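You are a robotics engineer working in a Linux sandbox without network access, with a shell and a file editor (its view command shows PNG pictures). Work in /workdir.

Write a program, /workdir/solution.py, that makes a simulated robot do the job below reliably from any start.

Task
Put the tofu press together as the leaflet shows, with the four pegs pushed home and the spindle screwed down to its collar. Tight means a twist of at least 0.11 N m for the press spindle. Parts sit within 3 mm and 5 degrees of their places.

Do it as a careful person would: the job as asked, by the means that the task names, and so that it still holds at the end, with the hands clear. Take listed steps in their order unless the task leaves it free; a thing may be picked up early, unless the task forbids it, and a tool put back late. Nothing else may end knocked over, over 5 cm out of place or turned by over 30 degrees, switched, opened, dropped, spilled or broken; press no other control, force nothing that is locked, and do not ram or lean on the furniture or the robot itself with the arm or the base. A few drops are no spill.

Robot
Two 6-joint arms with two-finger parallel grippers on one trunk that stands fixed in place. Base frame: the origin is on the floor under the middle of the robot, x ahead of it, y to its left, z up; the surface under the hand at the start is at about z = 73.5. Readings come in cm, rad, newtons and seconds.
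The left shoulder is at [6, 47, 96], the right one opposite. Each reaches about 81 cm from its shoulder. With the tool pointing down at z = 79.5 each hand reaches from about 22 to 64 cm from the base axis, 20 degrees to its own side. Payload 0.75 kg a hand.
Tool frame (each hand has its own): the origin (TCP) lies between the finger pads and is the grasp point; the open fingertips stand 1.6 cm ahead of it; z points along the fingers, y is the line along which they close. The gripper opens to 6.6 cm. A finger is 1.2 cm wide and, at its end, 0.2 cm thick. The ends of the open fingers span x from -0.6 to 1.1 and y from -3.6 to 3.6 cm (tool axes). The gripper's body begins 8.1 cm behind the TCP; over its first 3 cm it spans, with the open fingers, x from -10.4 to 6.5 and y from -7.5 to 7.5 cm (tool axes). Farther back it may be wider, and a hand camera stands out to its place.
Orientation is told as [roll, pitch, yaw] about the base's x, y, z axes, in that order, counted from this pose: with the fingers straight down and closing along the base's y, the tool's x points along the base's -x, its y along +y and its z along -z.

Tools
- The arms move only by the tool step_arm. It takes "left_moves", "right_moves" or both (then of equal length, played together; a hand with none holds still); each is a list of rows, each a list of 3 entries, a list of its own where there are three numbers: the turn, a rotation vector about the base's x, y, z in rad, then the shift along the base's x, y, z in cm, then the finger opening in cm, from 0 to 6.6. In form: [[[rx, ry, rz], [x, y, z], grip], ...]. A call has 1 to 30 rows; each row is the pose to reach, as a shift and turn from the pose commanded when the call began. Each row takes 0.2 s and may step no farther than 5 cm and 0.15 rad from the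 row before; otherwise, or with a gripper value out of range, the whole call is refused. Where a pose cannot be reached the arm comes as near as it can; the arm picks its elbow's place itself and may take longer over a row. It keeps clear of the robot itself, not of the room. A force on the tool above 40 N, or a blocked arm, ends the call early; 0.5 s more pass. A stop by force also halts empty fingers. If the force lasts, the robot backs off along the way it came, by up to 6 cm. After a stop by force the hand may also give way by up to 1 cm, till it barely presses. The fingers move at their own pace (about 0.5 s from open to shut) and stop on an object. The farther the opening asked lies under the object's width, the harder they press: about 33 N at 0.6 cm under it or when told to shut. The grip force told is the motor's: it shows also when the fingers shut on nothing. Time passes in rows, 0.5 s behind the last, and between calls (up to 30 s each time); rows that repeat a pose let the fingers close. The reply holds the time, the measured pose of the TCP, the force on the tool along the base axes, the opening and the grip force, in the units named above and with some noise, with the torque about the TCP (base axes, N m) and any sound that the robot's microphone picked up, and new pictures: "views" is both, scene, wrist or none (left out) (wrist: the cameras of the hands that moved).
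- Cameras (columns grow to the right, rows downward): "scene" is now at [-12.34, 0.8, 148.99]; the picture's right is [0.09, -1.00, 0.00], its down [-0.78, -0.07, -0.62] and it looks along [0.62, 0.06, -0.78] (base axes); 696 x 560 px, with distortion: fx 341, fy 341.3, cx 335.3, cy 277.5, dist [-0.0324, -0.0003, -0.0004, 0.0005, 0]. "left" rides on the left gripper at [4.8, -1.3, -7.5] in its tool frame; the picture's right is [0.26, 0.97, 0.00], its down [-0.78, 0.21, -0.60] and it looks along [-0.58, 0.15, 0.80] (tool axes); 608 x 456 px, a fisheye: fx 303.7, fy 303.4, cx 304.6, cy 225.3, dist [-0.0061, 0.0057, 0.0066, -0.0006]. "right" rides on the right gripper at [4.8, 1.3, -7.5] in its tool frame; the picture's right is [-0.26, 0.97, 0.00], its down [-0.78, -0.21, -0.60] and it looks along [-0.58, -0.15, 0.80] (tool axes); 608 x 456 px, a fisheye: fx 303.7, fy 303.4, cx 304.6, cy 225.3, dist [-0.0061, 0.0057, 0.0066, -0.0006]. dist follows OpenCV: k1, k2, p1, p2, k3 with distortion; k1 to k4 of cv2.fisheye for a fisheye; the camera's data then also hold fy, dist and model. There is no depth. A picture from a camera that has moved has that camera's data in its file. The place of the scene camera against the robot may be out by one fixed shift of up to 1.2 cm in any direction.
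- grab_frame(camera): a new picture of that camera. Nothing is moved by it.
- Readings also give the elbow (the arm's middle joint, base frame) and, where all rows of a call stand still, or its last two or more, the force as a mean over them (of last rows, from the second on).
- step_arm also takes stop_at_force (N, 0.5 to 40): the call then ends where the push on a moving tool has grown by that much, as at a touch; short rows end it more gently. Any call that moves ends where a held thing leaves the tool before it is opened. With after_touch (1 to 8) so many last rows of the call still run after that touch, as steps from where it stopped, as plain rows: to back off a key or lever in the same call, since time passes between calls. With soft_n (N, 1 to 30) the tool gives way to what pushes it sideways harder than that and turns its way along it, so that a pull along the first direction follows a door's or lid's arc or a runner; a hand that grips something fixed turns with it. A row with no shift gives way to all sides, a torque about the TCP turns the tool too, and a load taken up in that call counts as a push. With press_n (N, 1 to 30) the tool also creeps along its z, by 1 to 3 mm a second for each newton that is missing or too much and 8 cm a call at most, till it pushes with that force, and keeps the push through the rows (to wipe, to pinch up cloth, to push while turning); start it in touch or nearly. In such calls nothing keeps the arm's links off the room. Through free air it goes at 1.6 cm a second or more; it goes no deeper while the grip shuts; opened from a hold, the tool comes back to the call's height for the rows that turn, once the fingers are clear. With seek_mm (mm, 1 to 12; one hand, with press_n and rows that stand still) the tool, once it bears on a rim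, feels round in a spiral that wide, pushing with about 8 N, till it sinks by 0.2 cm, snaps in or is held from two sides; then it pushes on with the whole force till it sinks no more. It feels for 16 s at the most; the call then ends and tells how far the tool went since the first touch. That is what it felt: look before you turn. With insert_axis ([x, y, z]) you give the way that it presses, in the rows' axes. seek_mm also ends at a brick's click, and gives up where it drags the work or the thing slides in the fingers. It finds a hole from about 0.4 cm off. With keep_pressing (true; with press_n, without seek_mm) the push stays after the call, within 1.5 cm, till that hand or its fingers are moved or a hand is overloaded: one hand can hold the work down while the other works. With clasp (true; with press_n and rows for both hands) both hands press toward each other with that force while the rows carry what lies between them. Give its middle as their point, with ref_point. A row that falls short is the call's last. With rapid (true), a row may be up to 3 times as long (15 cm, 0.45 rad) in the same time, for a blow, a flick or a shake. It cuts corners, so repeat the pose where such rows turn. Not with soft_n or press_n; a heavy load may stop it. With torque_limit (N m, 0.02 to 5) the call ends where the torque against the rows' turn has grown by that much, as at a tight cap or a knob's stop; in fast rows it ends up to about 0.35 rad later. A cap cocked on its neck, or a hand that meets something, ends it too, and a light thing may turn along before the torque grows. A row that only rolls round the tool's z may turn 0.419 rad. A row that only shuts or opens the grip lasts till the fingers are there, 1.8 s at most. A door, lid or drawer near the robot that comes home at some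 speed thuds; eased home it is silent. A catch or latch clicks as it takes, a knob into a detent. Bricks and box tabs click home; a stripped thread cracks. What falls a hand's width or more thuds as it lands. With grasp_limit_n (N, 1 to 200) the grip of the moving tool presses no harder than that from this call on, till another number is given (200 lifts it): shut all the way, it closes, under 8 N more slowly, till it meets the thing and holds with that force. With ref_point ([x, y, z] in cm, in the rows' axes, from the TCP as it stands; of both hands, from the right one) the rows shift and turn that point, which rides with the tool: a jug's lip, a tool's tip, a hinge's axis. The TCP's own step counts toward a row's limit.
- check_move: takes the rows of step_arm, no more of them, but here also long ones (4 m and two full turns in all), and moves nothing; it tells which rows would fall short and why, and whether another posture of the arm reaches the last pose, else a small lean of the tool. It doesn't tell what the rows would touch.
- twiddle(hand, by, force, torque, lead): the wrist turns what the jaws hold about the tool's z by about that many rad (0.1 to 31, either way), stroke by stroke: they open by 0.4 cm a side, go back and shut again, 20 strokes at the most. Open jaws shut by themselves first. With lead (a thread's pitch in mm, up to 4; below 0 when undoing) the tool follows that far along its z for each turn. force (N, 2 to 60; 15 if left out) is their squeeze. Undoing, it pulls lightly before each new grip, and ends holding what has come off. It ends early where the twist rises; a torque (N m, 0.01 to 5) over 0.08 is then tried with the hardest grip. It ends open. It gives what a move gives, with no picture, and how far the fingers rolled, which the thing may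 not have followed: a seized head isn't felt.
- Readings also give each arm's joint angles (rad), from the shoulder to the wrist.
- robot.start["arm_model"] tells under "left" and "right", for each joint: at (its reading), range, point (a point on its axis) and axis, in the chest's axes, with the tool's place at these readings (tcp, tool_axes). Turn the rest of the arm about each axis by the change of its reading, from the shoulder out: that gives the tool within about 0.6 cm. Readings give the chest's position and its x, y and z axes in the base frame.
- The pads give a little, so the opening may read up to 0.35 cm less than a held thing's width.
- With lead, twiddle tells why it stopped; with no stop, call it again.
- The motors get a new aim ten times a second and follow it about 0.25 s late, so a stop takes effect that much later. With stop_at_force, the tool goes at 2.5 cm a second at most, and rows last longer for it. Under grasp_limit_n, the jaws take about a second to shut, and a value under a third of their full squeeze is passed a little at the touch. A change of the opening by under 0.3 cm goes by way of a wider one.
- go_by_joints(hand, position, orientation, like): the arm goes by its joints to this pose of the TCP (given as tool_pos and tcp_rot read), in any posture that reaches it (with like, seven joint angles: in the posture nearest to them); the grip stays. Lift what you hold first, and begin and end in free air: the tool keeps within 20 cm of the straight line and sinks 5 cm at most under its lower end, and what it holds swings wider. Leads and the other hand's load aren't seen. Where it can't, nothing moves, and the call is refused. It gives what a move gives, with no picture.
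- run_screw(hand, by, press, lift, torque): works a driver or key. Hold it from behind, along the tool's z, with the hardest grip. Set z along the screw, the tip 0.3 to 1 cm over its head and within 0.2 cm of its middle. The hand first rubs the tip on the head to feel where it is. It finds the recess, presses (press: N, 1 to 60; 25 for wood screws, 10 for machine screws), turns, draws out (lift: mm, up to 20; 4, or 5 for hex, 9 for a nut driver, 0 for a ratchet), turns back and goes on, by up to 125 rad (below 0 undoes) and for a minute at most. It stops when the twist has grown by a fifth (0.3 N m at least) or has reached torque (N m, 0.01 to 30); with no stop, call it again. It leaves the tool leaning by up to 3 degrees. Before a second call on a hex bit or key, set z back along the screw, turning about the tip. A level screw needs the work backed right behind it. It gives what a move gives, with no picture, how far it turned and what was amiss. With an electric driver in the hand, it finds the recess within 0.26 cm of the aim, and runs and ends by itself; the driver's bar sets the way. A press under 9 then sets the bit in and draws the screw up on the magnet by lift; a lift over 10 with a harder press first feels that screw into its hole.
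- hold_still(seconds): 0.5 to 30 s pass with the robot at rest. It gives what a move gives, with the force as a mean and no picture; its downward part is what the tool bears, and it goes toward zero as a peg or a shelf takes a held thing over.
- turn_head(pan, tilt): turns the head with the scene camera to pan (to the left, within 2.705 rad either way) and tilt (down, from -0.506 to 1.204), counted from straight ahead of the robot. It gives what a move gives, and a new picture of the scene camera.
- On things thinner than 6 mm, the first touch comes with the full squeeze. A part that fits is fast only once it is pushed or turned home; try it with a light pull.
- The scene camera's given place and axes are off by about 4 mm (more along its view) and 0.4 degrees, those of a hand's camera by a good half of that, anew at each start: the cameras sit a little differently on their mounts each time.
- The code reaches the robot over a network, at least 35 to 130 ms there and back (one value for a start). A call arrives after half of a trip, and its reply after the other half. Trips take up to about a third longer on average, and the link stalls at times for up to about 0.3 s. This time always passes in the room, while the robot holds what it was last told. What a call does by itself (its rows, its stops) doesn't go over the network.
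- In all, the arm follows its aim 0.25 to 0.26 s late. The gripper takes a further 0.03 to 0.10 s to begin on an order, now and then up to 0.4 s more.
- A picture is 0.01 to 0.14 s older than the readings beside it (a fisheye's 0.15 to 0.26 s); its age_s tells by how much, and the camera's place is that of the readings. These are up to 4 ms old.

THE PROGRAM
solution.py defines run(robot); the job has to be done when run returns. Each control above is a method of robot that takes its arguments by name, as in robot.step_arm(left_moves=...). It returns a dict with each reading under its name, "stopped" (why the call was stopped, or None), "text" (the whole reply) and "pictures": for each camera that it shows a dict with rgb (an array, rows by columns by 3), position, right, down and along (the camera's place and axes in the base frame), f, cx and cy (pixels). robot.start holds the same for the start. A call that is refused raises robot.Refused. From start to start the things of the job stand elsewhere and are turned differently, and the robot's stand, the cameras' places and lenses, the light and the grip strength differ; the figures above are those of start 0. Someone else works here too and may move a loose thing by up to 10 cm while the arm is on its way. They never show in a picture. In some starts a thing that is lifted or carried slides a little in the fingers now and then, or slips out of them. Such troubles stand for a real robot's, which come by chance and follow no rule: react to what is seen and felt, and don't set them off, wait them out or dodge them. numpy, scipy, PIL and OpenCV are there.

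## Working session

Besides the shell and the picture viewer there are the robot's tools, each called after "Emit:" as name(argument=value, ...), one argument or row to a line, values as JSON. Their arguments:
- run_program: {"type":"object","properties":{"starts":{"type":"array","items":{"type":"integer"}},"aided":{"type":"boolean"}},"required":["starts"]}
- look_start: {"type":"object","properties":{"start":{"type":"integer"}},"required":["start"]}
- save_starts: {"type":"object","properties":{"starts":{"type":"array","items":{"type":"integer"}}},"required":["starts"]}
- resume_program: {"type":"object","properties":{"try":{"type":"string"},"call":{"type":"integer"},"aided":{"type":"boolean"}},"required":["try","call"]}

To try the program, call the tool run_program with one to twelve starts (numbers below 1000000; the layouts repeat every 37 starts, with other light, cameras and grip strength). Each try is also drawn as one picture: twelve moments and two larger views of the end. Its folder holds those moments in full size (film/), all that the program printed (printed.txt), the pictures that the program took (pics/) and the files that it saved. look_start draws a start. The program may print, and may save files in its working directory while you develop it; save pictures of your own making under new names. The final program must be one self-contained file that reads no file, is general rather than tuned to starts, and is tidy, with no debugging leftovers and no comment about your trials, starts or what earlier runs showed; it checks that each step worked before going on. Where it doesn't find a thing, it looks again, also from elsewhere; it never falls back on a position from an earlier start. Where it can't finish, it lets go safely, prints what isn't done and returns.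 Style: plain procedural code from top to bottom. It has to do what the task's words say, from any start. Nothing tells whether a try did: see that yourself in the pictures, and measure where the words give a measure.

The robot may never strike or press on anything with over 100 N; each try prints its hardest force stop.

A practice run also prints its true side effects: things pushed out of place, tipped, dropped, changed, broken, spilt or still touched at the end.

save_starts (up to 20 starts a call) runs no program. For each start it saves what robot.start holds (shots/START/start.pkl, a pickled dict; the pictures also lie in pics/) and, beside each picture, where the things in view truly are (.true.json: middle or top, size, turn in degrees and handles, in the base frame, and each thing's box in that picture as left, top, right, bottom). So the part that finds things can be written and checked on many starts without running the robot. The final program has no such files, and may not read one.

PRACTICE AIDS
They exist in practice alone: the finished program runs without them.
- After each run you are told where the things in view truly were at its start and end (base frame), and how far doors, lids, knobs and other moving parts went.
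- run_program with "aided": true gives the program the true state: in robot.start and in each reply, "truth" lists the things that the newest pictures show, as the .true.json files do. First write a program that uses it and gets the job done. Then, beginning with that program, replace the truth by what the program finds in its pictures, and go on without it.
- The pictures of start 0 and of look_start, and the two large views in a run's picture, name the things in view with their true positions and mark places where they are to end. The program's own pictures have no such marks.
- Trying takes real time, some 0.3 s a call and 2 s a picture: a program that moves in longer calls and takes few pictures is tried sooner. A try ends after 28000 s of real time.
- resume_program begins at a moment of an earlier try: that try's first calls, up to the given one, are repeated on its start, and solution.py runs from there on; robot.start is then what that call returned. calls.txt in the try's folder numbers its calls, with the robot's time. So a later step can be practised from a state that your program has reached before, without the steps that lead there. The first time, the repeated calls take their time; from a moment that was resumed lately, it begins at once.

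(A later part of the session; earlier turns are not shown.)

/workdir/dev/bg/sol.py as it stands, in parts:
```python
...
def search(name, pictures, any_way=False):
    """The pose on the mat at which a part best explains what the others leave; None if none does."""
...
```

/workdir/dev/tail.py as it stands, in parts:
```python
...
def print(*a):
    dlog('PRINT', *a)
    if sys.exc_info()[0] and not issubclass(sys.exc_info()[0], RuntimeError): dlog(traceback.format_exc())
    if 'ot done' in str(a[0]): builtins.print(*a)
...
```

Emit:
run_program(
  starts=[41,56,58,63,42,49,53,66,55,60],
  aided=true,
)

```text
start 41: the program ran to its end; ended at 271 s after 161 calls; force stops 0; side effects: none; picture: runs/011_start41/film.png
truly, at the start (base frame, cm): press bed middle [58.0, 2.5, 77.5], turned -90.0 degrees; long mould side middle [56.0, 43.5, 78.0], turned 0.0 degrees; short mould side middle [56.0, 34.5, 78.0], turned 0.0 degrees; drain slat middle [59.3, -27.9, 75.5], turned -16.0 degrees; press upright middle [53.1, -29.9, 83.5], turned -5.0 degrees; long mould side middle [56.0, 39.0, 78.0], turned 0.0 degrees; short mould side middle [56.0, 30.0, 78.0], turned 0.0 degrees; drain slat middle [74.4, -24.7, 75.5], turned 57.0 degrees; press upright middle [70.1, -4.6, 83.5], turned -7.0 degrees; locking peg middle [44.7, -17.5, 76.4], turned -90.0 degrees; locking peg middle [44.7, -22.5, 76.4], turned -90.0 degrees; locking peg middle [44.7, -27.5, 76.4], turned -90.0 degrees; locking peg middle [44.7, -32.5, 76.4], turned -90.0 degrees; press lid middle [43.8, 2.5, 77.3], turned -90.0 degrees; round pressure block middle [61.7, -18.2, 76.7], turned 6.0 degrees; press beam middle [56.0, 23.0, 75.8], turned 0.0 degrees
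truly, at the end (base frame, cm): press bed middle [50.5, 4.1, 77.5], turned -84.0 degrees; long mould side middle [56.0, 43.5, 78.0], turned 0.0 degrees; short mould side middle [56.0, 34.5, 78.0], turned 0.0 degrees; drain slat middle [59.3, -27.9, 75.5], turned -16.0 degrees; press upright middle [49.3, 15.6, 85.5], turned 96.0 degrees; long mould side middle [56.0, 39.0, 78.0], turned 0.0 degrees; short mould side middle [56.0, 30.0, 78.0], turned 0.0 degrees; drain slat middle [74.4, -24.7, 75.5], turned 57.0 degrees; press upright middle [70.1, -4.6, 83.5], turned -7.0 degrees; locking peg middle [44.7, -17.4, 76.4], turned -91.0 degrees; locking peg middle [44.7, -22.4, 76.4], turned -91.0 degrees; locking peg middle [44.7, -27.4, 76.4], turned -91.0 degrees; locking peg middle [44.7, -32.4, 76.4], turned -91.0 degrees; press lid middle [42.5, 32.4, 77.3], turned 90.0 degrees; round pressure block middle [61.7, -18.2, 76.7], turned 6.0 degrees; press beam middle [56.0, 23.0, 75.8], turned 0.0 degrees
Not done: right upright, lower left peg, lower right peg, left slat, right slat, far long side, near long side, left short side, right short side, lid, block, beam, upper left peg, upper right peg, spindle, screwing the spindle down

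start 56: the program ran to its end; ended at 1983 s after 1472 calls; force stops 0; side effects: none; picture: runs/011_start56/film.png
truly, at the start (base frame, cm): press bed middle [53.0, 2.5, 77.5], turned -90.0 degrees; long mould side middle [51.0, 43.5, 78.0], turned 0.0 degrees; short mould side middle [51.0, 34.5, 78.0], turned 0.0 degrees; drain slat middle [52.8, -31.8, 75.5], turned 39.0 degrees; press upright middle [52.9, -24.3, 83.5], turned -26.0 degrees; long mould side middle [51.0, 39.0, 78.0], turned 0.0 degrees; short mould side middle [51.0, 30.0, 78.0], turned 0.0 degrees; drain slat middle [38.3, -8.6, 75.5], turned 113.0 degrees; press upright middle [48.6, -15.3, 83.5], turned -100.0 degrees; locking peg middle [39.7, -17.5, 76.4], turned -90.0 degrees; locking peg middle [39.7, -22.5, 76.4], turned -90.0 degrees; locking peg middle [39.7, -27.5, 76.4], turned -90.0 degrees; locking peg middle [39.7, -32.5, 76.4], turned -90.0 degrees; press lid middle [38.2, 6.3, 77.3], turned 81.0 degrees; round pressure block middle [65.0, -7.6, 76.7], turned 13.0 degrees; press beam middle [51.0, 23.0, 75.8], turned 0.0 degrees
truly, at the end (base frame, cm): press bed middle [51.7, 4.8, 77.5], turned -86.0 degrees; long mould side middle [56.8, 5.1, 79.7], turned 94.0 degrees; short mould side middle [52.2, -1.8, 79.7], turned -176.0 degrees; press upright middle [50.8, 16.3, 85.5], turned 94.0 degrees; long mould side middle [46.7, 4.4, 79.7], turned -86.0 degrees; short mould side middle [51.3, 11.3, 79.7], turned 4.0 degrees; press upright middle [52.5, -6.7, 85.5], turned -86.0 degrees; locking peg middle [51.9, -6.7, 78.7], turned 97.0 degrees; locking peg middle [51.9, -6.8, 92.4], turned 95.0 degrees; locking peg middle [50.2, 16.2,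 78.7], turned 94.0 degrees; locking peg middle [50.2, 16.2, 92.4], turned 93.0 degrees; press lid middle [51.8, 4.8, 80.9], turned 95.0 degrees; round pressure block middle [51.8, 4.8, 84.5], turned -29.0 degrees; press beam middle [51.7, 4.8, 90.8], turned -86.0 degrees; press spindle middle [51.7, 4.8, 91.0], turned -91.0 degrees

start 58: the program ran to its end; ended at 2001 s after 1521 calls; force stops 0; side effects: tp peg2 is still touched; picture: runs/011_start58/film.png
truly, at the start (base frame, cm): press bed middle [53.4, 5.7, 77.5], turned 89.0 degrees; long mould side middle [46.0, 43.5, 78.0], turned 0.0 degrees; short mould side middle [46.0, 34.5, 78.0], turned 0.0 degrees; drain slat middle [59.4, -13.4, 75.5], turned 106.0 degrees; press upright middle [42.3, -36.8, 83.5], turned 91.0 degrees; long mould side middle [46.0, 39.0, 78.0], turned 0.0 degrees; short mould side middle [46.0, 30.0, 78.0], turned 0.0 degrees; drain slat middle [45.0, -26.5, 75.5], turned -90.0 degrees; press upright middle [65.1, -39.7, 83.5], turned 102.0 degrees; locking peg middle [34.7, -17.5, 76.4], turned -90.0 degrees; locking peg middle [34.7, -22.5, 76.4], turned -90.0 degrees; locking peg middle [34.7, -27.5, 76.4], turned -90.0 degrees; locking peg middle [34.7, -32.5, 76.4], turned -90.0 degrees; press lid middle [46.2, -15.7, 77.3], turned 10.0 degrees; round pressure block middle [52.1, -28.7, 76.7], turned -85.0 degrees; press beam middle [30.5, 27.5, 75.8], turned -89.0 degrees
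truly, at the end (base frame, cm): press bed middle [51.4, 6.5, 77.5], turned 92.0 degrees; long mould side middle [46.4, 6.3, 79.7], turned -88.0 degrees; short mould side middle [51.1, 13.0, 79.7], turned -177.0 degrees; press upright middle [51.8, -5.1, 85.6], turned 92.0 degrees; long mould side middle [56.5, 6.7, 79.7], turned 92.0 degrees; short mould side middle [51.7, -0.1, 79.7], turned -178.0 degrees; press upright middle [50.9, 17.9, 85.5], turned -88.0 degrees; locking peg middle [50.3, 17.9, 78.7], turned 94.0 degrees; locking peg middle [51.0, -5.1, 78.7], turned 95.0 degrees; locking peg middle [51.0, -5.1, 92.5], turned -75.0 degrees; locking peg middle [50.2, 17.8, 92.4], turned 90.0 degrees; press lid middle [51.4, 6.3, 80.9], turned 93.0 degrees; round pressure block middle [51.4, 6.3, 84.5], turned -37.0 degrees; press beam middle [51.4, 6.5, 90.8], turned -88.0 degrees; press spindle middle [51.4, 6.5, 91.1], turned -169.0 degrees; blue parts board middle [56.5, 2.5, 75.0], turned -90.0 degrees
olution.py", line 2197, in send
    if DEV['t'] > 2000: raise SystemError('time')
                        ^^^^^^^^^^^^^^^^^^^^^^^^^
SystemError: time

start 63: the program ran to its end; ended at 750 s after 624 calls; force stops 5, the hardest at 40 N; side effects: tp slat0 is still touched; picture: runs/011_start63/film.png
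truly, at the start (base frame, cm): press bed middle [53.0, 2.5, 77.5], turned -90.0 degrees; long mould side middle [51.0, 43.5, 78.0], turned 0.0 degrees; short mould side middle [51.0, 34.5, 78.0], turned 0.0 degrees; drain slat middle [71.2, -35.4, 75.5], turned -6.0 degrees; press upright middle [64.4, -9.3, 83.5], turned 67.0 degrees; long mould side middle [51.0, 39.0, 78.0], turned 0.0 degrees; short mould side middle [51.0, 30.0, 78.0], turned 0.0 degrees; drain slat middle [55.6, -32.6, 75.5], turned 5.0 degrees; press upright middle [48.3, -26.7, 83.5], turned -158.0 degrees; locking peg middle [39.7, -17.5, 76.4], turned -90.0 degrees; locking peg middle [39.7, -22.5, 76.4], turned -90.0 degrees; locking peg middle [39.7, -27.5, 76.4], turned -90.0 degrees; locking peg middle [39.7, -32.5, 76.4], turned -90.0 degrees; press lid middle [38.8, 2.5, 77.3], turned -90.0 degrees; round pressure block middle [69.5, -25.5, 76.7], turned -49.0 degrees; press beam middle [51.0, 23.0, 75.8], turned 0.0 degrees
truly, at the end (base frame, cm): press bed middle [52.4, 3.2, 77.5], turned -84.0 degrees; long mould side middle [51.0, 43.5, 78.0], turned 0.0 degrees; short mould side middle [51.0, 34.5, 78.0], turned 0.0 degrees; drain slat middle [51.0, -0.5, 87.0], turned -84.0 degrees; press upright middle [53.7, -8.2, 85.5], turned 96.0 degrees; long mould side middle [51.0, 39.0, 78.0], turned 0.0 degrees; short mould side middle [51.0, 30.0, 78.0], turned 0.0 degrees; drain slat middle [52.1, 6.3, 77.5], turned -84.0 degrees; press upright middle [51.1, 14.6, 85.5], turned 96.0 degrees; locking peg middle [50.5, 14.5, 78.6], turned 96.0 degrees; locking peg middle [39.7, -22.4, 76.4], turned -92.0 degrees; locking peg middle [52.9, -8.3, 78.7], turned 96.0 degrees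; locking peg middle [39.7, -32.4, 76.4], turned -92.0 degrees; press lid middle [38.8, 2.5, 77.3], turned -90.0 degrees; round pressure block middle [69.5, -25.5, 76.7], turned -49.0 degrees; press beam middle [51.0, 23.0, 75.8], turned 0.0 degrees
Not done: right slat, far long side, near long side, left short side, right short side, lid, block, beam, upper left peg, upper right peg, spindle, screwing the spindle down

start 42: the program ran to its end; ended at 2001 s after 1614 calls; force stops 0; side effects: none; picture: runs/011_start42/film.png
truly, at the start (base frame, cm): press bed middle [50.6, -2.0, 77.5], turned 95.0 degrees; long mould side middle [46.0, 43.5, 78.0], turned 0.0 degrees; short mould side middle [46.0, 34.5, 78.0], turned 0.0 degrees; drain slat middle [67.0, -12.5, 75.5], turned 128.0 degrees; press upright middle [48.9, -20.3, 83.5], turned -62.0 degrees; long mould side middle [46.0, 39.0, 78.0], turned 0.0 degrees; short mould side middle [46.0, 30.0, 78.0], turned 0.0 degrees; drain slat middle [37.0, -39.4, 75.5], turned 75.0 degrees; press upright middle [63.5, -33.1, 83.5], turned -33.0 degrees; locking peg middle [34.7, -17.5, 76.4], turned -90.0 degrees; locking peg middle [34.7, -22.5, 76.4], turned -90.0 degrees; locking peg middle [34.7, -27.5, 76.4], turned -90.0 degrees; locking peg middle [34.7, -32.5, 76.4], turned -90.0 degrees; press lid middle [33.8, 2.5, 77.3], turned -90.0 degrees; round pressure block middle [44.2, -29.8, 76.7], turned 11.0 degrees; press beam middle [41.2, 18.8, 75.8], turned -169.0 degrees
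truly, at the end (base frame, cm): press bed middle [51.2, -0.7, 77.5], turned 112.0 degrees; long mould side middle [56.0, 1.1, 79.7], turned 112.0 degrees; short mould side middle [48.9, 5.4, 79.7], turned -158.0 degrees; press upright middle [55.5, -11.4, 85.5], turned 112.0 degrees; long mould side middle [46.6, -2.6, 79.7], turned 111.0 degrees; short mould side middle [53.6, -6.8, 79.7], turned -158.0 degrees; press upright middle [46.9, 10.0, 85.5], turned -68.0 degrees; locking peg middle [45.9, 9.5, 78.7], turned 113.0 degrees; locking peg middle [46.0, 9.6, 92.4], turned 95.0 degrees; locking peg middle [54.9, -11.7, 92.4], turned 116.0 degrees; locking peg middle [54.5, -11.8, 78.7], turned 113.0 degrees; press lid middle [51.3, -0.6, 80.9], turned -68.0 degrees; round pressure block middle [51.3, -0.6, 84.5], turned 170.0 degrees; press beam middle [51.3, -0.7, 90.8], turned 112.0 degrees; press spindle middle [51.3, -0.7, 91.2], turned -148.0 degrees; blue parts board middle [56.5, 2.5, 75.0], turned -90.0 degrees
olution.py", line 2197, in send
    if DEV['t'] > 2000: raise SystemError('time')
                        ^^^^^^^^^^^^^^^^^^^^^^^^^
SystemError: time

start 49: the program ran to its end; ended at 2002 s after 1595 calls; force stops 0; side effects: tp peg3 is still touched; picture: runs/011_start49/film.png
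truly, at the start (base frame, cm): press bed middle [48.0, 2.5, 77.5], turned -90.0 degrees; long mould side middle [46.0, 43.5, 78.0], turned 0.0 degrees; short mould side middle [46.0, 34.5, 78.0], turned 0.0 degrees; drain slat middle [62.8, -10.2, 75.5], turned -106.0 degrees; press upright middle [59.5, -38.2, 83.5], turned 142.0 degrees; long mould side middle [46.0, 39.0, 78.0], turned 0.0 degrees; short mould side middle [46.0, 30.0, 78.0], turned 0.0 degrees; drain slat middle [45.0, -26.5, 75.5], turned -90.0 degrees; press upright middle [62.2, -22.6, 83.5], turned 41.0 degrees; locking peg middle [34.7, -17.5, 76.4], turned -90.0 degrees; locking peg middle [34.7, -22.5, 76.4], turned -90.0 degrees; locking peg middle [34.7, -27.5, 76.4], turned -90.0 degrees; locking peg middle [34.7, -32.5, 76.4], turned -90.0 degrees; press lid middle [33.8, 2.5, 77.3], turned -90.0 degrees; round pressure block middle [47.9, -38.2, 76.7], turned 16.0 degrees; press beam middle [46.0, 23.0, 75.8], turned 0.0 degrees
truly, at the end (base frame, cm): press bed middle [48.8, 3.0, 77.5], turned -91.0 degrees; long mould side middle [53.9, 3.0, 79.7], turned 90.0 degrees; short mould side middle [48.9, 9.6, 79.7], turned 180.0 degrees; press upright middle [49.0, 14.6, 85.5], turned -91.0 degrees; long mould side middle [43.8, 3.0, 79.7], turned -90.0 degrees; short mould side middle [48.7, -3.6, 79.7], turned 0.0 degrees; press upright middle [48.8, -8.4, 85.5], turned 89.0 degrees; locking peg middle [47.8, -8.4, 78.7], turned 89.0 degrees; locking peg middle [48.1, 14.5, 78.7], turned 89.0 degrees; locking peg middle [48.3, 14.6, 92.4], turned 87.0 degrees; locking peg middle [48.3, -8.4, 92.4], turned -90.0 degrees; press lid middle [49.0, 3.1, 80.9], turned -90.0 degrees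; round pressure block middle [49.0, 3.1, 84.5], turned 147.0 degrees; press beam middle [48.9, 3.1, 90.8], turned -90.0 degrees; press spindle middle [49.0, 3.1, 91.0], turned -61.0 degrees; blue parts board middle [56.5, 2.5, 75.0], turned -90.0 degrees
olution.py", line 2197, in send
    if DEV['t'] > 2000: raise SystemError('time')
                        ^^^^^^^^^^^^^^^^^^^^^^^^^
SystemError: time

start 53: the program ran to its end; ended at 627 s after 461 calls; force stops 6, the hardest at 40 N; side effects: tp base is still touched; tp peg2 is still touched; picture: runs/011_start53/film.png
truly, at the start (base frame, cm): press bed middle [48.0, 2.5, 77.5], turned -90.0 degrees; long mould side middle [46.0, 43.5, 78.0], turned 0.0 degrees; short mould side middle [46.0, 34.5, 78.0], turned 0.0 degrees; drain slat middle [61.6, -5.5, 75.5], turned -8.0 degrees; press upright middle [37.0, -6.5, 83.5], turned -50.0 degrees; long mould side middle [46.0, 39.0, 78.0], turned 0.0 degrees; short mould side middle [46.0, 30.0, 78.0], turned 0.0 degrees; drain slat middle [45.0, -26.5, 75.5], turned -90.0 degrees; press upright middle [66.0, -33.7, 83.5], turned 126.0 degrees; locking peg middle [34.7, -17.5, 76.4], turned -90.0 degrees; locking peg middle [34.7, -22.5, 76.4], turned -90.0 degrees; locking peg middle [34.7, -27.5, 76.4], turned -90.0 degrees; locking peg middle [34.7, -32.5, 76.4], turned -90.0 degrees; press lid middle [33.8, 2.5, 77.3], turned -90.0 degrees; round pressure block middle [65.2, -39.2, 76.7], turned 105.0 degrees; press beam middle [46.0, 23.0, 75.8], turned 0.0 degrees
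truly, at the end (base frame, cm): press bed middle [43.2, -2.2, 78.0], turned -105.0 degrees; long mould side middle [46.0, 43.5, 78.0], turned 0.0 degrees; short mould side middle [46.0, 34.5, 78.0], turned 0.0 degrees; drain slat middle [61.6, -5.5, 75.5], turned -8.0 degrees; press upright middle [46.8, 8.7, 86.0], turned -105.0 degrees; long mould side middle [46.0, 39.0, 78.0], turned 0.0 degrees; short mould side middle [46.0, 30.0, 78.0], turned 0.0 degrees; drain slat middle [45.0, -26.5, 75.5], turned -90.0 degrees; press upright middle [40.7, -13.5, 86.0], turned 75.0 degrees; locking peg middle [45.7, 9.0, 79.2], turned 71.0 degrees; locking peg middle [38.9, -13.0, 79.2], turned 74.0 degrees; locking peg middle [39.2, -8.9, 78.9], turned 89.0 degrees; locking peg middle [34.7, -32.4, 76.4], turned -92.0 degrees; press lid middle [31.7, -0.3, 77.3], turned -98.0 degrees; round pressure block middle [65.2, -39.2, 76.7], turned 106.0 degrees; press beam middle [46.0, 23.0, 75.8], turned 0.0 degrees
Not done: left upright, right upright, lower right peg, left slat, right slat, far long side, near long side, left short side, right short side, lid, block, beam, upper left peg, upper right peg, spindle, screwing the spindle down

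start 66: the program ran to its end; ended at 499 s after 347 calls; force stops 0; side effects: tp peg1 is still touched; picture: runs/011_start66/film.png
truly, at the start (base frame, cm): press bed middle [51.0, -0.6, 77.5], turned -74.0 degrees; long mould side middle [46.0, 43.5, 78.0], turned 0.0 degrees; short mould side middle [46.0, 34.5, 78.0], turned 0.0 degrees; drain slat middle [31.3, -11.2, 75.5], turned -57.0 degrees; press upright middle [46.8, -31.1, 83.5], turned -179.0 degrees; long mould side middle [46.0, 39.0, 78.0], turned 0.0 degrees; short mould side middle [46.0, 30.0, 78.0], turned 0.0 degrees; drain slat middle [35.7, -39.5, 75.5], turned 100.0 degrees; press upright middle [48.2, -37.0, 83.5], turned -89.0 degrees; locking peg middle [34.7, -17.5, 76.4], turned -90.0 degrees; locking peg middle [34.7, -22.5, 76.4], turned -90.0 degrees; locking peg middle [34.7, -27.5, 76.4], turned -90.0 degrees; locking peg middle [34.7, -32.5, 76.4], turned -90.0 degrees; press lid middle [33.8, 2.5, 77.3], turned -90.0 degrees; round pressure block middle [62.9, -23.7, 76.7], turned 42.0 degrees; press beam middle [46.0, 23.0, 75.8], turned 0.0 degrees
truly, at the end (base frame, cm): press bed middle [51.0, -0.6, 77.5], turned -74.0 degrees; long mould side middle [46.0, 43.5, 78.0], turned 0.0 degrees; short mould side middle [46.0, 34.5, 78.0], turned 0.0 degrees; drain slat middle [31.3, -11.2, 75.5], turned -57.0 degrees; press upright middle [48.0, 10.5, 85.5], turned 106.0 degrees; long mould side middle [46.0, 39.0, 78.0], turned 0.0 degrees; short mould side middle [46.0, 30.0, 78.0], turned 0.0 degrees; drain slat middle [35.7, -39.5, 75.5], turned 100.0 degrees; press upright middle [54.1, -11.7, 85.5], turned 106.0 degrees; locking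 peg middle [32.8, 0.3, 92.4], turned -99.0 degrees; locking peg middle [34.7, -27.4, 76.4], turned -92.0 degrees; locking peg middle [34.7, -32.4, 76.4], turned -92.0 degrees; press lid middle [33.8, 2.5, 77.3], turned -90.0 degrees; round pressure block middle [62.9, -23.7, 76.7], turned 42.0 degrees; press beam middle [46.0, 23.0, 75.8], turned 0.0 degrees; press spindle middle [64.9, -37.5, 79.0], turned -148.0 degrees
Not done: lower right peg, left slat, right slat, far long side, near long side, left short side, right short side, lid, block, beam, upper left peg, upper right peg, spindle, screwing the spindle down

start 55: the program ran to its end; ended at 2001 s after 1861 calls; force stops 0; side effects: tp short1 is still touched; picture: runs/011_start55/film.png
truly, at the start (base frame, cm): press bed middle [53.0, 7.5, 77.5], turned -90.0 degrees; long mould side middle [51.0, 48.5, 78.0], turned 0.0 degrees; short mould side middle [51.0, 39.5, 78.0], turned 0.0 degrees; drain slat middle [39.4, -2.8, 75.5], turned 98.0 degrees; press upright middle [41.4, -35.6, 83.5], turned -162.0 degrees; long mould side middle [51.0, 44.0, 78.0], turned 0.0 degrees; short mould side middle [51.0, 35.0, 78.0], turned 0.0 degrees; drain slat middle [70.1, -18.5, 75.5], turned -74.0 degrees; press upright middle [67.4, -11.7, 83.5], turned 12.0 degrees; locking peg middle [39.7, -12.5, 76.4], turned -90.0 degrees; locking peg middle [39.7, -17.5, 76.4], turned -90.0 degrees; locking peg middle [39.7, -22.5, 76.4], turned -90.0 degrees; locking peg middle [39.7, -27.5, 76.4], turned -90.0 degrees; press lid middle [38.8, 7.5, 77.3], turned -90.0 degrees; round pressure block middle [54.0, -31.6, 76.7], turned -26.0 degrees; press beam middle [36.5, 32.6, 75.8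], turned 80.0 degrees
truly, at the end (base frame, cm): press bed middle [53.9, 6.9, 77.5], turned -87.0 degrees; long mould side middle [48.8, 6.7, 79.7], turned -87.0 degrees; short mould side middle [53.4, 13.5, 79.7], turned -177.0 degrees; drain slat middle [53.8, 10.0, 77.5], turned 93.0 degrees; press upright middle [53.2, 18.4, 85.5], turned 94.0 degrees; long mould side middle [58.9, 7.3, 79.7], turned 93.0 degrees; short mould side middle [54.2, 0.5, 84.0], turned 3.0 degrees; drain slat middle [54.1, 3.8, 77.5], turned 95.0 degrees; press upright middle [54.6, -4.6, 85.5], turned 94.0 degrees; locking peg middle [53.9, -4.6, 78.6], turned 93.0 degrees; locking peg middle [52.4, 18.4, 78.7], turned 95.0 degrees; locking peg middle [39.7, -22.4, 76.4], turned -92.0 degrees; locking peg middle [39.7, -27.4, 76.4], turned -92.0 degrees; press lid middle [38.8, 7.5, 77.3], turned -90.0 degrees; round pressure block middle [54.0, -31.6, 76.7], turned -26.0 degrees; press beam middle [36.5, 32.6, 75.8], turned 80.0 degrees
olution.py", line 2197, in send
    if DEV['t'] > 2000: raise SystemError('time')
                        ^^^^^^^^^^^^^^^^^^^^^^^^^
SystemError: time

start 60: the program ran to its end; ended at 477 s after 364 calls; force stops 0; side effects: none; picture: runs/011_start60/film.png
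truly, at the start (base frame, cm): press bed middle [49.5, 2.3, 77.5], turned -84.0 degrees; long mould side middle [46.0, 43.5, 78.0], turned 0.0 degrees; short mould side middle [46.0, 34.5, 78.0], turned 0.0 degrees; drain slat middle [67.1, -15.8, 75.5], turned -156.0 degrees; press upright middle [35.0, -36.5, 83.5], turned -21.0 degrees; long mould side middle [46.0, 39.0, 78.0], turned 0.0 degrees; short mould side middle [46.0, 30.0, 78.0], turned 0.0 degrees; drain slat middle [31.7, -10.9, 75.5], turned -23.0 degrees; press upright middle [52.4, -27.2, 83.5], turned -107.0 degrees; locking peg middle [34.7, -17.5, 76.4], turned -90.0 degrees; locking peg middle [34.7, -22.5, 76.4], turned -90.0 degrees; locking peg middle [34.7, -27.5, 76.4], turned -90.0 degrees; locking peg middle [34.7, -32.5, 76.4], turned -90.0 degrees; press lid middle [33.8, 2.5, 77.3], turned -90.0 degrees; round pressure block middle [61.1, -33.2, 76.7], turned -74.0 degrees; press beam middle [46.0, 23.0, 75.8], turned 0.0 degrees
truly, at the end (base frame, cm): press bed middle [49.9, 1.9, 77.5], turned -82.0 degrees; long mould side middle [46.0, 43.5, 78.0], turned 0.0 degrees; short mould side middle [46.0, 34.5, 78.0], turned 0.0 degrees; drain slat middle [67.1, -15.8, 75.5], turned -156.0 degrees; press upright middle [48.4, 13.3, 85.5], turned -83.0 degrees; long mould side middle [46.0, 39.0, 78.0], turned 0.0 degrees; short mould side middle [46.0, 30.0, 78.0], turned 0.0 degrees; drain slat middle [49.5, 5.0, 77.5], turned 98.0 degrees; press upright middle [51.5, -9.5, 85.5], turned -82.0 degrees; locking peg middle [47.7, 13.2, 78.6], turned 98.0 degrees; locking peg middle [50.7, -9.6, 78.7], turned -73.0 degrees; locking peg middle [34.7, -27.4, 76.4], turned -92.0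 degrees; locking peg middle [34.7, -32.4, 76.4], turned -92.0 degrees; press lid middle [33.8, 2.5, 77.3], turned -90.0 degrees; round pressure block middle [61.1, -33.2, 76.7], turned -74.0 degrees; press beam middle [46.0, 23.0, 75.8], turned 0.0 degrees
Not done: right slat, far long side, near long side, left short side, right short side, lid, block, beam, upper left peg, upper right peg, spindle, screwing the spindle down
```

```bash
cd /workdir/dev; cat > sm.py <<'E'
"""compact trace of a run: one line per job"""
import re,sys,glob
for d in sys.argv[1:]:
  for f in sorted(glob.glob(f'/workdir/runs/{d}/log.txt')):
    print('==',f.split('/')[-2]);o='';last=''
    for l in open(f):
        w=l.split()
        if len(w)<3 or not w[0].isdigit(): continue
        m=re.search(r'mis\[([^\]]*)\]',l);m=[float(x) for x in m[1].split()] if m else None
        if w[2]=='JOB':
            if not o.endswith(':'): print(o)
            o=f"{w[0]} t{float(w[1]):.0f} {w[3][:3]} {' '.join(w[4:])}:"
        elif w[2]=='GRIP': o+=' G'+w[3][0]+re.search(r'tilt (\d+)',l)[1]
        elif w[2]=='PRINT': o+=' !'+' '.join(w[3:]).split(':',1)[-1][:34].replace(' the ',' ')
        elif w[2]=='REGAIN' and w[-1]=='True' and '-r' in sys.argv: o+=' R'+w[3][:3]
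        elif w[2]=='SLID': o+=' SLID'+w[3]
        elif w[2]=='END': o+=' '+' '.join(w[2:])
        elif w[2].startswith('line_up'): o+='.';last='L'
        elif w[2].endswith('start_in'): last='S'
        elif w[2].endswith('rub'): o+='~';last='r'
        elif w[2].startswith('push_home'): last='P'
        elif w[2].startswith('centre'): last='C'
        elif w[2].startswith('place.glide'): last='^'
        elif w[2].startswith('get_clear'): last='='
        elif w[2].endswith('tighten'): last='T'+'!'*(w[-1]=='STOPPED')
        elif w[2]=='LOOK' and last:
            if m: o+=(f"{10*(m[0]**2+m[1]**2)**.5:.1f} " if last=='L' else f"{last}{m[2]:.2f} " if last!='^' else '^')
            last=''
    print(o)
E
python sm.py 011_start56 011_start41 011_start66 011_start60; grep -c . bg/all.txt; grep FAIL bg/all.txt | cut -c1-20
```

```text
== 011_start56

25 t41 dra making room: SLIDbed
53 t100 fit left upright: Gr50 Gl30=6.09 .....1.4 ....0.9 ....1.1 S2.90 P1.82 P0.12 P0.09 =0.10 
129 t200 fit right upright: Gr30=5.88 .....1.1 ...1.4 ....2.7 S3.64 ~r2.84 P1.95 P0.38 P0.04 =0.02 
191 t264 fit lower left peg: Gr0 Gl52=7.84 ..0.8 S4.63 ~r4.09 P3.10 P1.41 P0.05 P0.05 =-0.02  ! it is not home yet Gl48P0.02 =0.00 
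279 t370 fit lower right peg: Gr15 Gl46=7.29 .....1.0 ..0.4 S4.63 ~r4.64 ^....1.5 .0.2 S4.63 ~r4.82 ^....0.8 S4.26 P3.50 P2.01 P0.63 P0.02 =0.04 
393 t508 fit left slat: Gr50 Gl49=2.43 .....0.7 S0.52 P0.04 =0.03 
447 t593 fit right slat: Gr40=3.23 .....1.5 ...0.3 S0.62 P0.03 =0.03 
492 t652 fit far long side: Gl29=3.32 .....2.1 ....1.4 ...1.7 S0.75 ~r0.46 ^.....4.0 ....4.9 ....5.6 S0.68 ~r0.02 P0.01 =0.01 
582 t756 fit near long side: Gl10=2.73 .....1.4 ....1.2 ....1.4 S0.51 ~r0.40 ^.....3.5 ....1.4 ..0.4 S0.22 P0.07 =0.06 
667 t867 fit left short side: Gl19=8.49 .....0.6 S5.45 P4.63 P2.96 P1.71 P0.50 P0.05 =0.02 
721 t923 fit right short side: Gl59 Gr39=8.59 ....0.5 .0.4 S5.42 P4.38 P2.67 P1.10 P-0.01 =0.01 
790 t1015 fit lid: Gl29=6.65 .....1.3 .0.7 S3.82 P3.10 P1.56 P0.04 P0.02 C0.02 C0.05 C0.18 =0.00 
858 t1090 fit block: Gr49=3.54 ....0.4 S0.35 P0.05 C0.05 C0.05 C0.04 =0.05 
909 t1153 fit beam: Gl39=5.60 .....0.5 S4.17 P3.22 P1.71 P0.25 P0.08 =0.09 
960 t1222 fit upper left peg: Gr14 Gl82=7.21 ...1.5 ....0.8 S3.16 P2.19 P0.60 P-0.15 =0.02 
1025 t1303 fit upper right peg: Gr0 Gl54=6.43 .....2.2 ..1.2 ...1.0 S3.64 ~r2.95 P2.10 P0.45 P-0.03 =0.05 
1100 t1399 fit spindle: Gr50=7.78 .....0.7 ..0.7 S4.56 P3.91 P2.76 P2.53 ~P2.08 =2.02 
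1170 t1490 fit upper right peg: Gr74P-0.07 =0.09 
1193 t1522 tig spindle: Gl30T1.96  Gl30T1.87  Gl30T1.82  Gl30T1.70  Gl30T1.67  Gl30T1.55  Gl30T1.51  Gl30T1.39  Gl30T1.29  Gl30T1.26  Gl30T1.10  Gl30T1.10  Gl30T0.99  Gl30T0.90  Gl30T0.82  Gl30T0.77  Gl30T0.59  Gl30T0.52  Gl30T0.45  Gl30T0.34  Gl30T0.27  Gl30T0.20  Gl30T0.10  Gl30T0.10  Gl30T!0.02  Gl31T!0.02 
1376 t1846 fit lower left peg: Gl54P0.02 =0.02 
1401 t1883 fit lower right peg: Gr55P0.02 =0.04 
1424 t1909 fit upper right peg: Gr17P-0.01 =0.09 
1447 t1941 fit upper left peg: Gl4P-0.34 =0.10 
1470 t1972 wit withdrawing: !The press is put together. END 16 wall 5867 cpu 170
== 011_start41

26 t48 dra making room: Gl10 SLIDbed
74 t147 fit left upright: Gr60 Gl44=5.22 ....0.5 S2.94 P1.98 P0.37 P0.07 =0.06 
133 t224 fit right upright: Gr59 ! upright is out of reach ! upright is out of reach ! upright is out of reach ! upright is out of reach ! upright is out of reach ! upright is out of reach ! upright is out of reach ! upright is out of reach
159 t260 wit withdrawing: ! right upright, lower left peg, lo END 1 wall 735 cpu 47
== 011_start66

25 t41 fit left upright: Gr59=4.33 .....2.6 ....1.4 ....2.3 S3.30 ~r3.03 P2.73 ~P2.48 ~P4.75  ! right arm cannot reach Gl100 ! grasp does not suit yet Gr47=5.77 .....1.0 ....0.5 S3.03 P2.18 P0.86 P0.06 =0.04 
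160 t247 fit right upright: Gr50=6.08 ....0.2 S2.70 P1.91 P0.94 P0.08 =0.11 
204 t297 fit lower left peg: Gr0 Gl54=7.71 ....0.9 S4.08 P3.16 P1.71 P0.25 P0.14 ~P0.01 =0.03 
272 t375 fit lower right peg: Gr0 ! there is no room to set peg d Gl87 ! grasp does not suit yet ! there is no room to set peg d Gr111 ! grasp does not suit yet ! there is no room to set peg d Gl55 ! grasp does not suit yet ! there is no room to set peg d Gr95 ! grasp does not suit yet
347 t499 wit withdrawing: ! there is no room to set peg d ! there is no room to set peg d ! there is no room to set peg d ! there is no room to set peg d ! there is no room to set peg d ! there is no room to set peg d ! there is no room to set peg d ! there is no room to set peg d ! lower right peg, left slat, right END 3 wall 1550 cpu 110
== 011_start60

25 t41 fit left upright: Gr59 Gl63=6.25 .....0.8 ....0.9 ....1.8 S3.06 P2.22 P0.57 P-0.01 =0.03 
99 t131 fit right upright: Gr30=5.66 ...0.3 S3.11 P2.24 P0.75 P0.07 =0.03 
141 t171 fit lower left peg: Gr15 Gl44=7.51 .....1.8 .1.1 ...0.4 S4.11 P3.23 P1.67 P0.11 P0.02 =-0.02 
217 t254 fit lower right peg: Gr0 Gl42=7.66 .....2.5 ....0.3 S4.17 P3.46 P2.16 P1.81 P1.71 ~P1.58 ~P1.03 ~P0.66 ~P0.13 =0.16  ! it is not home yet
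310 t370 fit left slat: Gl30=2.44 .....1.4 ....0.9 ...0.3 S0.41 P0.04 =0.04 
359 t422 fit right slat: ! spindle is no longer where it ! slat is out of reach ! slat is out of reach ! slat is out of reach ! slat is out of reach ! slat is out of reach ! slat is out of reach ! slat is out of reach
362 t438 wit withdrawing: ! right slat, far long side, near l END 5 wall 1513 cpu 99
71
23 cpu61 t288 p97  u
30 cpu27 t1057 p466 
36 cpu51 t803 p267  
```

```bash
cd /workdir/dev; python sm.py 011_start58 011_start63 011_start42 011_start49 011_start53 | sed 's/ G[lr][0-9]*T/T/g' | cut -c1-520; cat bg/all.txt | grep -E "FAIL" | cut -c1-400
```

```text
== 011_start58

25 t39 dra making room: SLIDbed
52 t88 fit left upright: Gr30 Gl53=5.80 .....1.2 ....0.4 S3.01 P1.96 P0.53 P0.08 =0.05 
120 t172 fit right upright: Gr30=5.71 .....0.8 ....1.3 ..1.0 S2.73 P2.08 P0.80 P0.11 =0.10 
177 t235 fit lower left peg: Gr0 Gl53=7.29 ...0.9 ...0.8 S4.11 P3.17 P1.52 P0.04 P0.04 =0.02 
245 t315 fit lower right peg: Gr0 Gl54=7.75 ....0.6 S4.64 ~r4.74 ^.....1.3 S4.24 P3.45 P2.01 P0.53 P0.04 =0.02 
330 t423 fit left slat: Gr9 ! grasp does not suit yet ! slat has moved Gr30 Gl37=3.56 ....0.8 S1.06 ~r0.48 P0.06 =0.02 
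411 t541 fit right slat: Gr20 ! left arm finds no clear way Gl77=3.34 .....0.4 S1.02 ~r0.23 P0.01 =0.02 
471 t629 fit far long side: Gl29=3.28 .....1.5 ....1.0 ....1.3 S0.69 ~r0.76 ^.....0.4 S-0.03 P0.07 =-0.02 
543 t715 fit near long side: Gl10=2.44 ...0.1 S-0.02 P-0.03 =-0.02 
578 t762 fit left short side: Gl39=8.67 .....1.3 ....1.1 ....1.4 S5.30 P4.29 P2.84 P1.27 P0.01 =0.03 
640 t829 fit right short side: Gl40=8.45 ...0.6 S5.21 P4.69 P3.46 P2.42 P1.19 P0.04 =0.04 
693 t889 fit lid: Gr0 ! grasp does not suit yet Gl20=6.87 .....1.2 .0.4 S3.86 P3.58 ~P3.04 ~P2.68 ~P2.11 ~P1.87 ~P1.59 ^..0.4 S3.92 P3.65 ~P3.20 ~P2.76 ~P2.33 ~P1.85 ~P1.56 ~P1.33 ^.....0.3 .0.8 S4.36 ~r4.06 P3.43 P3.08 ~P2.86 ~P2.28 ~P1.88 ~P1.38 ~P1.02 ~P0.59 ~P0.13 =0.02 
899 t1142 fit block: Gr49=2.99 ....0.6 S0.63 P0.05 =0.03 
935 t1192 fit beam: Gl29=6.28 ....0.4 S4.15 P3.70 P3.21 P2.12 P0.84 P0.31 P0.27 ~P0.26 =0.07 
1000 t1266 fit upper left peg: Gr0 Gl72=6.46 .....1.6 ....0.8 S3.39 P2.33 P0.97 P-0.07 =-0.44 
1068 t1348 fit upper right peg: Gr0=10.38  Gl66=6.37 .....1.3 ..0.3 S3.65 ~r2.97 P2.07 P0.44 P-0.08 =0.11 
1138 t1431 fit spindle: Gr50=8.01 ....0.4 S4.60 P4.13 P3.68 P2.63 P2.41 ~P2.07 =2.05 
1206 t1525 tig spindle:T1.95 T1.90 T1.86 T1.79 T1.70 T1.62 T1.51 T1.46 T1.33 T1.26 T1.20 T1.12 T1.00 T0.90 T0.81 T0.77 T0.69 T0.60 T0.50 T0.42 T0.34 T0.25 T0.18 T0.07 T!0.05 T!0.03 
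1388 t1823 fit lower left peg: Gl54P-0.00 =-0.01 
1415 t1862 fit lower right peg: Gr55P0.00 =0.26  ! it is not home yet Gr54P0.01 =0.15  ! it is not home yet
1461 t1919 fit upper left peg:=0.37  Gl15P-0.14 =0.08 
1484 t1948 fit upper right peg: Gr75P-0.02 =0.33  ! it is not home yet=0.29  Gr47 ! row 1 steps farther than a row ca END 15 wall 5803 cpu 172
== 011_start63

25 t39 dra making room: SLIDbed
55 t96 fit left upright: Gr60 Gl50=6.44 ..0.4 S2.94 P2.02 P0.45 P0.03 =0.04 
114 t166 fit right upright: Gr49=5.88 .....1.5 .0.1 S2.79 P2.02 P0.51 P0.09 =0.08 
163 t215 fit lower left peg: Gr0 Gl34=7.75 ..0.9 ....0.4 S4.06 P3.23 P1.65 P0.13 P0.02 =0.03 
231 t295 fit lower right peg: Gr0 Gl57=7.78 .....0.4 S4.64 ~r4.64 ^....1.0 S4.64 ~r4.65 ^..1.1 S4.63 ~r4.64 ^...1.2 S4.65 ~r4.65  ! it is not home yet=7.47 ..0.6 S4.63 ~r4.29 P3.71 P2.63 P0.90 P0.01 =0.07 
378 t459 fit left slat: Gr29 Gl22=2.29 .....0.3 S0.56 P0.05 =0.03 
437 t550 fit right slat: SLIDslat Gr19 ! row 1 steps farther than a row ca ! row 1 steps farther than a row ca ! row 1 steps farther than a row ca=9.81  ! right arm was stopped: stoppe.....19.0 ....19.0 ....19.0 S9.71 ~r9.71 ^.....19.0 ....19.0 ....18.9 S9.69 ~r9.69  ! left arm was stopped: stopped ! left arm was stopped: stopped ! left arm was stopped: stopped ! right arm was stopped: stoppe
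563 t698 wit withdrawing: ! row 1 steps farther than a row ca ! row 1 steps farther than a row ca ! row 1 steps farther than a row ca ! row 1 steps farther than a row ca ! row 1 steps farther than a row ca ! row 1 steps farther than a row ca ! row 1 steps farther than a row ca ! row 1 steps farther than a row ca ! right slat, far long side, near l END 5 wall 2252 cpu 95
== 011_start42

25 t40 dra making room: SLIDbed
53 t95 fit left upright: Gr60=5.25 .....1.1 ...0.1 S2.60 P2.10 P1.37 P0.29 P0.03 =0.02 
107 t155 fit right upright: Gr49=5.78 .....2.0 .0.4 S3.05 P2.04 P0.36 P0.05 =0.07 
157 t213 fit lower left peg: Gr0 Gl54=7.65 ...0.7 S4.14 P3.28 P1.78 P0.20 P0.04 =0.04 
219 t287 fit lower right peg: Gr0 Gl30=7.53 ...1.2 .0.5 S4.62 ~r4.47 ^.....1.1 S4.63 ~r4.23 P3.79 P3.02 P1.57 P1.30 ~P0.80 ~P0.39 ~P0.01 =0.16  ! it is not home yet
327 t422 fit left slat: Gr29=3.26 ....0.4 S0.49 P0.02 =0.01 
364 t471 fit right slat: Gr29=2.38 ....0.8 S0.54 P0.02 =0.03 
399 t510 fit far long side: Gl38=3.48 .....1.4 ..0.1 S0.09 P0.01 =0.01 
442 t565 fit near long side: Gl19=2.91 ..0.4 S0.36 P0.32 ~P0.01 =0.00 
482 t622 fit left short side: Gl39=9.19 .....1.0 ..0.7 S5.21 P4.34 P2.72 P1.39 P0.08 =0.04 
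537 t680 fit right short side: Gl49 Gr60=8.88 ..0.3 S5.25 P4.37 P2.79 P1.26 P0.00 =0.02 
600 t753 fit lid: Gl29 ! lid has slipped out of le Gl29=6.50 ....3.6 ....3.3  ! left arm cannot reach ! grasp does not suit yet ! lid is no longer where it was Gr40=6.79 ..0.6 ..0.4 S3.72 P2.75 P1.07 P0.02 C0.03 C0.04 C0.01 C0.03 C0.03 =0.03 
762 t960 fit block: Gr29=3.47 .....0.4 S0.47 P0.07 C0.06 C0.06 =0.05 
807 t1014 fit beam: Gl29=3.50 .....17.8 ...0.6 S4.46 ~r4.11 ^.....0.6 .0.4 S3.62 P2.55 P1.34 P0.55 P0.52 ~P0.53 ~P0.73 ^...1.1 ...0.9 S4.18 P4.14 ~P3.93 ~P3.64 ^.....2.6 ..0.7 S3.87 P3.06 P1.87 P1.08 P0.89 ~P0.77 ~P0.84  ! it is not home yet=7.42 .....0.4 S4.05 P3.52 P2.85 P1.95 P1.34 P0.99 P0.74 ~P0.80 ~P0.83 ^....0.4 ....0.9 ...0.2 S3.98 P3.24 P2.04 P1.12 P0.61 P0.39 ~P0.28 ~P0.21 =0.16 
1099 t1318 fit upper left peg: Gr0 Gl76=6.17 ..0.4 S3.22 P2.51 P1.03 P0.15 P0.10 =0.30  ! it is not home yet=0.31  Gl15P0.08 =0.19  ! it is not home yet
1185 t1412 fit lower right peg:=0.29  Gr63P0.00 =0.00 
1208 t1438 fit upper right peg: Gr0 Gl50=6.04 ....1.1 .0.6 S3.62 ~r3.27 P3.13 ~P2.38 ~P2.03 ~P1.75 ^.....1.1 S3.81 ~r3.35 P2.77 P2.31 P1.67 P0.72 P0.42 ~P-0.03 =0.14  ! it is not home yet
1334 t1598 fit spindle: Gr40=7.54 ..0.4 S4.41 P3.88 P2.67 P2.04 =2.02 
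1379 t1649 fit upper left peg: Gl4P-0.03 =0.05 
1419 t1718 fit upper right peg: Gr15P-0.22 =0.30  ! it is not home yet=0.29  Gr15P-0.12 =0.09 
1465 t1765 fit left upright: ! upright is out of reach ! upright is out of reach ! upright is out of reach ! upright is out of reach ! upright is out of reach ! upright is out of reach ! upright is out of reach ! upright is out of reach
1470 t1785 tig spindle:=2.02 T1.94 T1.85 T1.78 T1.68 T1.61 T1.52 T1.44 T1.34 T1.26 T1.20 T1.12 T1.00 T0.95 T0.82 T0.75 T0.68 T0.61 T0.51 T0.44 T0.36 T0.27  Gl39 END 15 wall 6424 cpu 197
== 011_start49

25 t42 fit left upright: Gr70=5.11 .....1.0 ....0.9 .0.6 S3.19 P3.36 ^.....0.6 ....1.6 ..0.9 S3.63 ~r3.49 ^..0.6 S3.20 P3.06 ~P3.02 ~P2.70 ^.....1.8 ...1.6 ....0.7 S2.73 P2.35 P1.35 P0.46 P0.20 ~P0.29 ~P0.13 =0.01 
194 t249 fit right upright: Gr30=6.06 ...0.5 S2.96 P1.92 P0.34 P0.10 =0.10 
240 t310 fit lower left peg: Gr0 ! left arm finds no clear way Gl65=7.22 ..0.2 S4.03 P3.18 P1.60 P0.09 P0.05 =0.05 
302 t383 fit lower right peg: Gr14 Gl28=7.60 ....0.8 S4.59 ~r4.66 ^..0.5 S4.63 ~r4.74 ^..1.2 .1.4 S4.64 ~r4.47 ^..2.1 S4.26 P3.45 P1.91 P0.35 P0.02 =0.02 
425 t528 fit left slat: Gr40=2.64 ..1.0 ....0.9 ...0.2 S0.72 P0.04 P0.03 =0.03 
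477 t591 fit right slat: SLIDslat Gr30=3.37 ..0.5 S0.45 P0.03 =0.04 
538 t677 fit far long side: Gl29=2.60 ....0.5 S0.31 P0.05 =0.02 
575 t724 fit near long side: Gl10=2.93 .....0.8 S0.07 P0.04 =0.04 
612 t773 fit left short side: Gl38=8.64 ....0.5 S5.42 P4.55 P2.83 P1.10 P0.04 =0.03 
660 t827 fit right short side: Gl40=7.67 ....0.6 S5.53 P5.26 ~P5.34 ~P5.38 ^..0.6 S5.53 P5.25 ~P4.47 ~P3.74 ~P3.80 ~P3.91 ^...0.2 S5.27 P5.10 ~P4.75 ~P4.62 ~P4.33 ^.....1.9 S5.36 P5.30 ~P4.89 ~P4.68 ~P4.02 ~P3.73  ! it is not home yet=8.75 .....0.7 ...0.3 S5.59 P5.30 ~P5.12 ~P4.57 ~P4.68 ^..0.9 .1.1 ....0.7 S5.45 P5.17 ~P4.43 ~P3.97 ~P3.43 ~P2.93 ~P3.04 ~P2.85 ^...0.7 S5.23 P4.59 P3.14 P2.08 P0.80 P0.03 =0.05 
958 t1141 fit lid: Gl20=6.51 ....0.3 S3.77 P3.40 P2.91 P1.83 P0.68 P0.27 P0.39 ~P0.13 C0.10 C0.08 C0.09 C0.55 C0.05 =0.04 
1038 t1212 fit block: Gr30=3.14 ...0.6 S0.40 P0.06 =0.06 
1074 t1262 fit beam: Gl40=5.60 ....0.7 S4.05 P3.14 P1.46 P0.09 P0.09 =0.08 
1123 t1322 fit upper left peg: Gr0 Gl108=6.35 ...0.6 S3.48 P2.45 P1.08 P-0.02 =0.07 
1183 t1401 fit upper right peg: Gr17 Gl65=6.42 ....1.2 .0.3 S3.80 ~r3.17 P2.85 ~P1.83 ~P1.09 ~P0.08 ~P-0.01 =0.09 
1263 t1502 fit spindle: Gr39=7.58 ...0.4 S4.25 P3.50 P2.03 P2.04 =2.04 
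1320 t1580 tig spindle:T1.94 T1.92 T1.82 T1.75 T1.64 T1.56 T1.47 T1.40 T1.30 T1.23 T1.14 T1.03 T0.96 T0.89 T0.82 T0.74 T0.64 T0.55 T0.44 T0.36 T0.29 T0.19 T0.13 T0.03 T!0.00 T!0.04 
1500 t1872 fit lower left peg: Gl54P-0.01 =0.01 
1524 t1908 fit lower right peg: Gr55P-0.03 =0.00 
1547 t1930 fit upper left peg: Gl6P0.75 ~P0.10 ~P-0.00 =0.10 
1581 t1978 fit upper right peg: Gr16 END 15 wall 6442 cpu 185
== 011_start53

25 t45 fit left upright: Gl30=5.86 ..1.1 ..0.9 S3.04 P2.31 P0.71 P0.06 =0.04 
71 t100 fit right upright: Gr30=6.27 .....1.4 ....0.8 .0.5 S3.03 P2.18 P0.61 P0.04 =0.05 
127 t156 fit lower left peg: Gr0 Gl42=7.75 .....1.9 ...0.8 ...0.7 S3.92 P3.03 P1.46 P0.04 P0.03 =0.05 
204 t250 fit lower right peg: Gr0 Gl71=7.95 .....0.9 S4.18 P3.49 P2.16 P1.52 P0.85 P0.60 ~P0.68 ~ ! left arm cannot reach ! peg has slipped out of le Gr9 Gl71=7.69 .....1.5 ....3.7 ....2.3 S4.82 ~r4.52 ^.....3.6 ....2.2 ....8.5 S4.54 ~r4.28 P3.97 ~P3.91 ~P3.76 ^.....3.1 ....2.9 . ! left arm was stopped: stopped=6.15  ! left arm was stopped: stopped=6.68  ! left arm was stopped: stopped=6.86  ! left arm was stopped: stopped=6.75  ! left arm was stopped: stopped=7.15  ! left arm was stopped: stopped
446 t607 wit withdrawing: ! there is no room to set peg d ! there is no room to set peg d ! there is no room to set peg d ! there is no room to set peg d ! there is no room to set peg d ! there is no room to set peg d ! there is no room to set peg d ! there is no room to set peg d ! left upright, right upright, lowe END 1 wall 2407 cpu 125
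23 cpu61 t288 p97  upr:R59L107>69 upr:R29>29 peg:R0L88>35 peg:R0L107>35 sla:L30>30 sla:R0[down block [34. -9.]]FAIL
30 cpu27 t1057 p466  upr:R60L48>49 upr:R29>29 peg:R0L61>30 peg:R0L89>31 sla:R50FAIL
36 cpu51 t803 p267  upr:R59L63>39 upr:R70>69 peg:R0L30>33 peg:R0L30>33 sla:R40L59>39 sla:R0[down slat 1 [41. -6.]]R39L29>39 lon:L29>29!1.7 lon:L9>9 sho:L9>10 sho:L50R74>40 lid:L19>19 blo:L19>19 bea:L40>39 peg:R0L83>0 peg:R0L43>70 spi:FAIL
```

```bash
cd /workdir/dev; python sm.py 011_start55 | cut -c1-600
```

```text
== 011_start55

25 t41 fet making room: Gr50
48 t87 fit left upright: Gr69 Gl58=5.74 ....0.7 S3.12 P2.07 P0.48 P0.07 =0.05 
108 t157 fit right upright: Gr40=5.74 ....0.4 S2.99 P2.35 P0.98 P0.11 =0.09 
152 t198 fit lower left peg: Gr0 Gl52=7.28 ...0.8 S4.64 ~r4.45 ^....0.5 S4.61 ~r4.30 ^.....2.2 ....1.3 S3.94 P3.02 P1.38 P0.02 =0.02 
257 t310 dra lower right peg: SLIDbed
288 t372 fit lower right peg: Gr0 Gl42=7.69 ...0.2 S4.62 ~r4.62 ^....0.5 S4.63 ~r4.63 ^....0.6 ...0.5 S4.64 ~r4.64 ^....0.7 S4.64 ~r4.64  ! it is not home yet=7.34 .....1.5 ..0.3 S4.65 ~r4.64 ^.....0.3 S4.63 ~r4.63 ^...0.7 S4.64 ~r4.63 ^..0.1 S4.63 ~r4.63  ! it is not home yet=7.38 ...0.3 S4.63 ~r4.62 ^.....1.4 ....1.8 ....1.6 S4.22 P3.59 P2.87 P1.41 P0.03 P0.02 =0.02 
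562 t644 fit left slat: Gl29=3.17 .....0.4 S0.48 P0.03 =0.03 
599 t683 fit right slat: Gr29 Gl79=2.83 .....0.8 S0.56 P0.12 =0.02 
653 t751 fit far long side: Gl29=3.37 ..2.1 ....2.1 ....2.5 S0.72 ~r0.47 ^...1.2 ....1.8 ..1.2 S0.77 ~r0.72 ^.....0.3 S0.68 ~r0.69 ^..0.6 S0.61 ~r0.71  ! it is not home yet=3.81 .....0.4 S0.22 P0.27 ~P-0.01 =-0.01 
797 t896 fit near long side: Gl10=2.99 .....2.6 ...0.7 S0.67 ~r0.69 ^.....1.3 ..0.2 S0.28 P0.01 =0.02 
867 t980 fit left short side: Gl10=8.31 ....0.3 S5.26 P4.63 P3.07 P1.55 P0.13 P0.06 =0.05 
919 t1028 fit right short side: Gl0 ! grasp does not suit yet Gl40=7.98 .....0.2 S5.49 P5.22 ~P4.88 ~P4.28 ~P4.02 ^....0.7 S5.44 P5.17 ~P4.72 ~P4.08 ~P4.11 ~P3.87 ^...0.9 S5.53 P5.49 ~P5.21 ~P5.22 ^.....2.9 .2.7 S5.49 P5.13 P5.19 ~P5.33 ~P5.19  ! it is not home yet=8.97 ....0.3 S5.51 P5.26 ~P5.14 ~P4.15 ~P4.27 ^...1.3 ..1.5 .0.5 S5.94 ~r6.11 ^....0.3 S5.24 P4.94 ~P4.42 ~P4.43 ~P4.31 ^..1.7 S5.56 P4.80 P4.07 P2.90 P2.39 P1.56 P0.65 P0.53 ~P0.40 ~P0.59  ! it is not home yet=9.26 .....0.7 S5.53 P5.37 ~P4.57 ~P4.32 ~P4.39 ^....1.0 ....0.5 S5.12 P5.12 ~P4.88 ~P4.70 ^..1.0 S5.63 P5.79 ^..0.6 S5.82 ~
```

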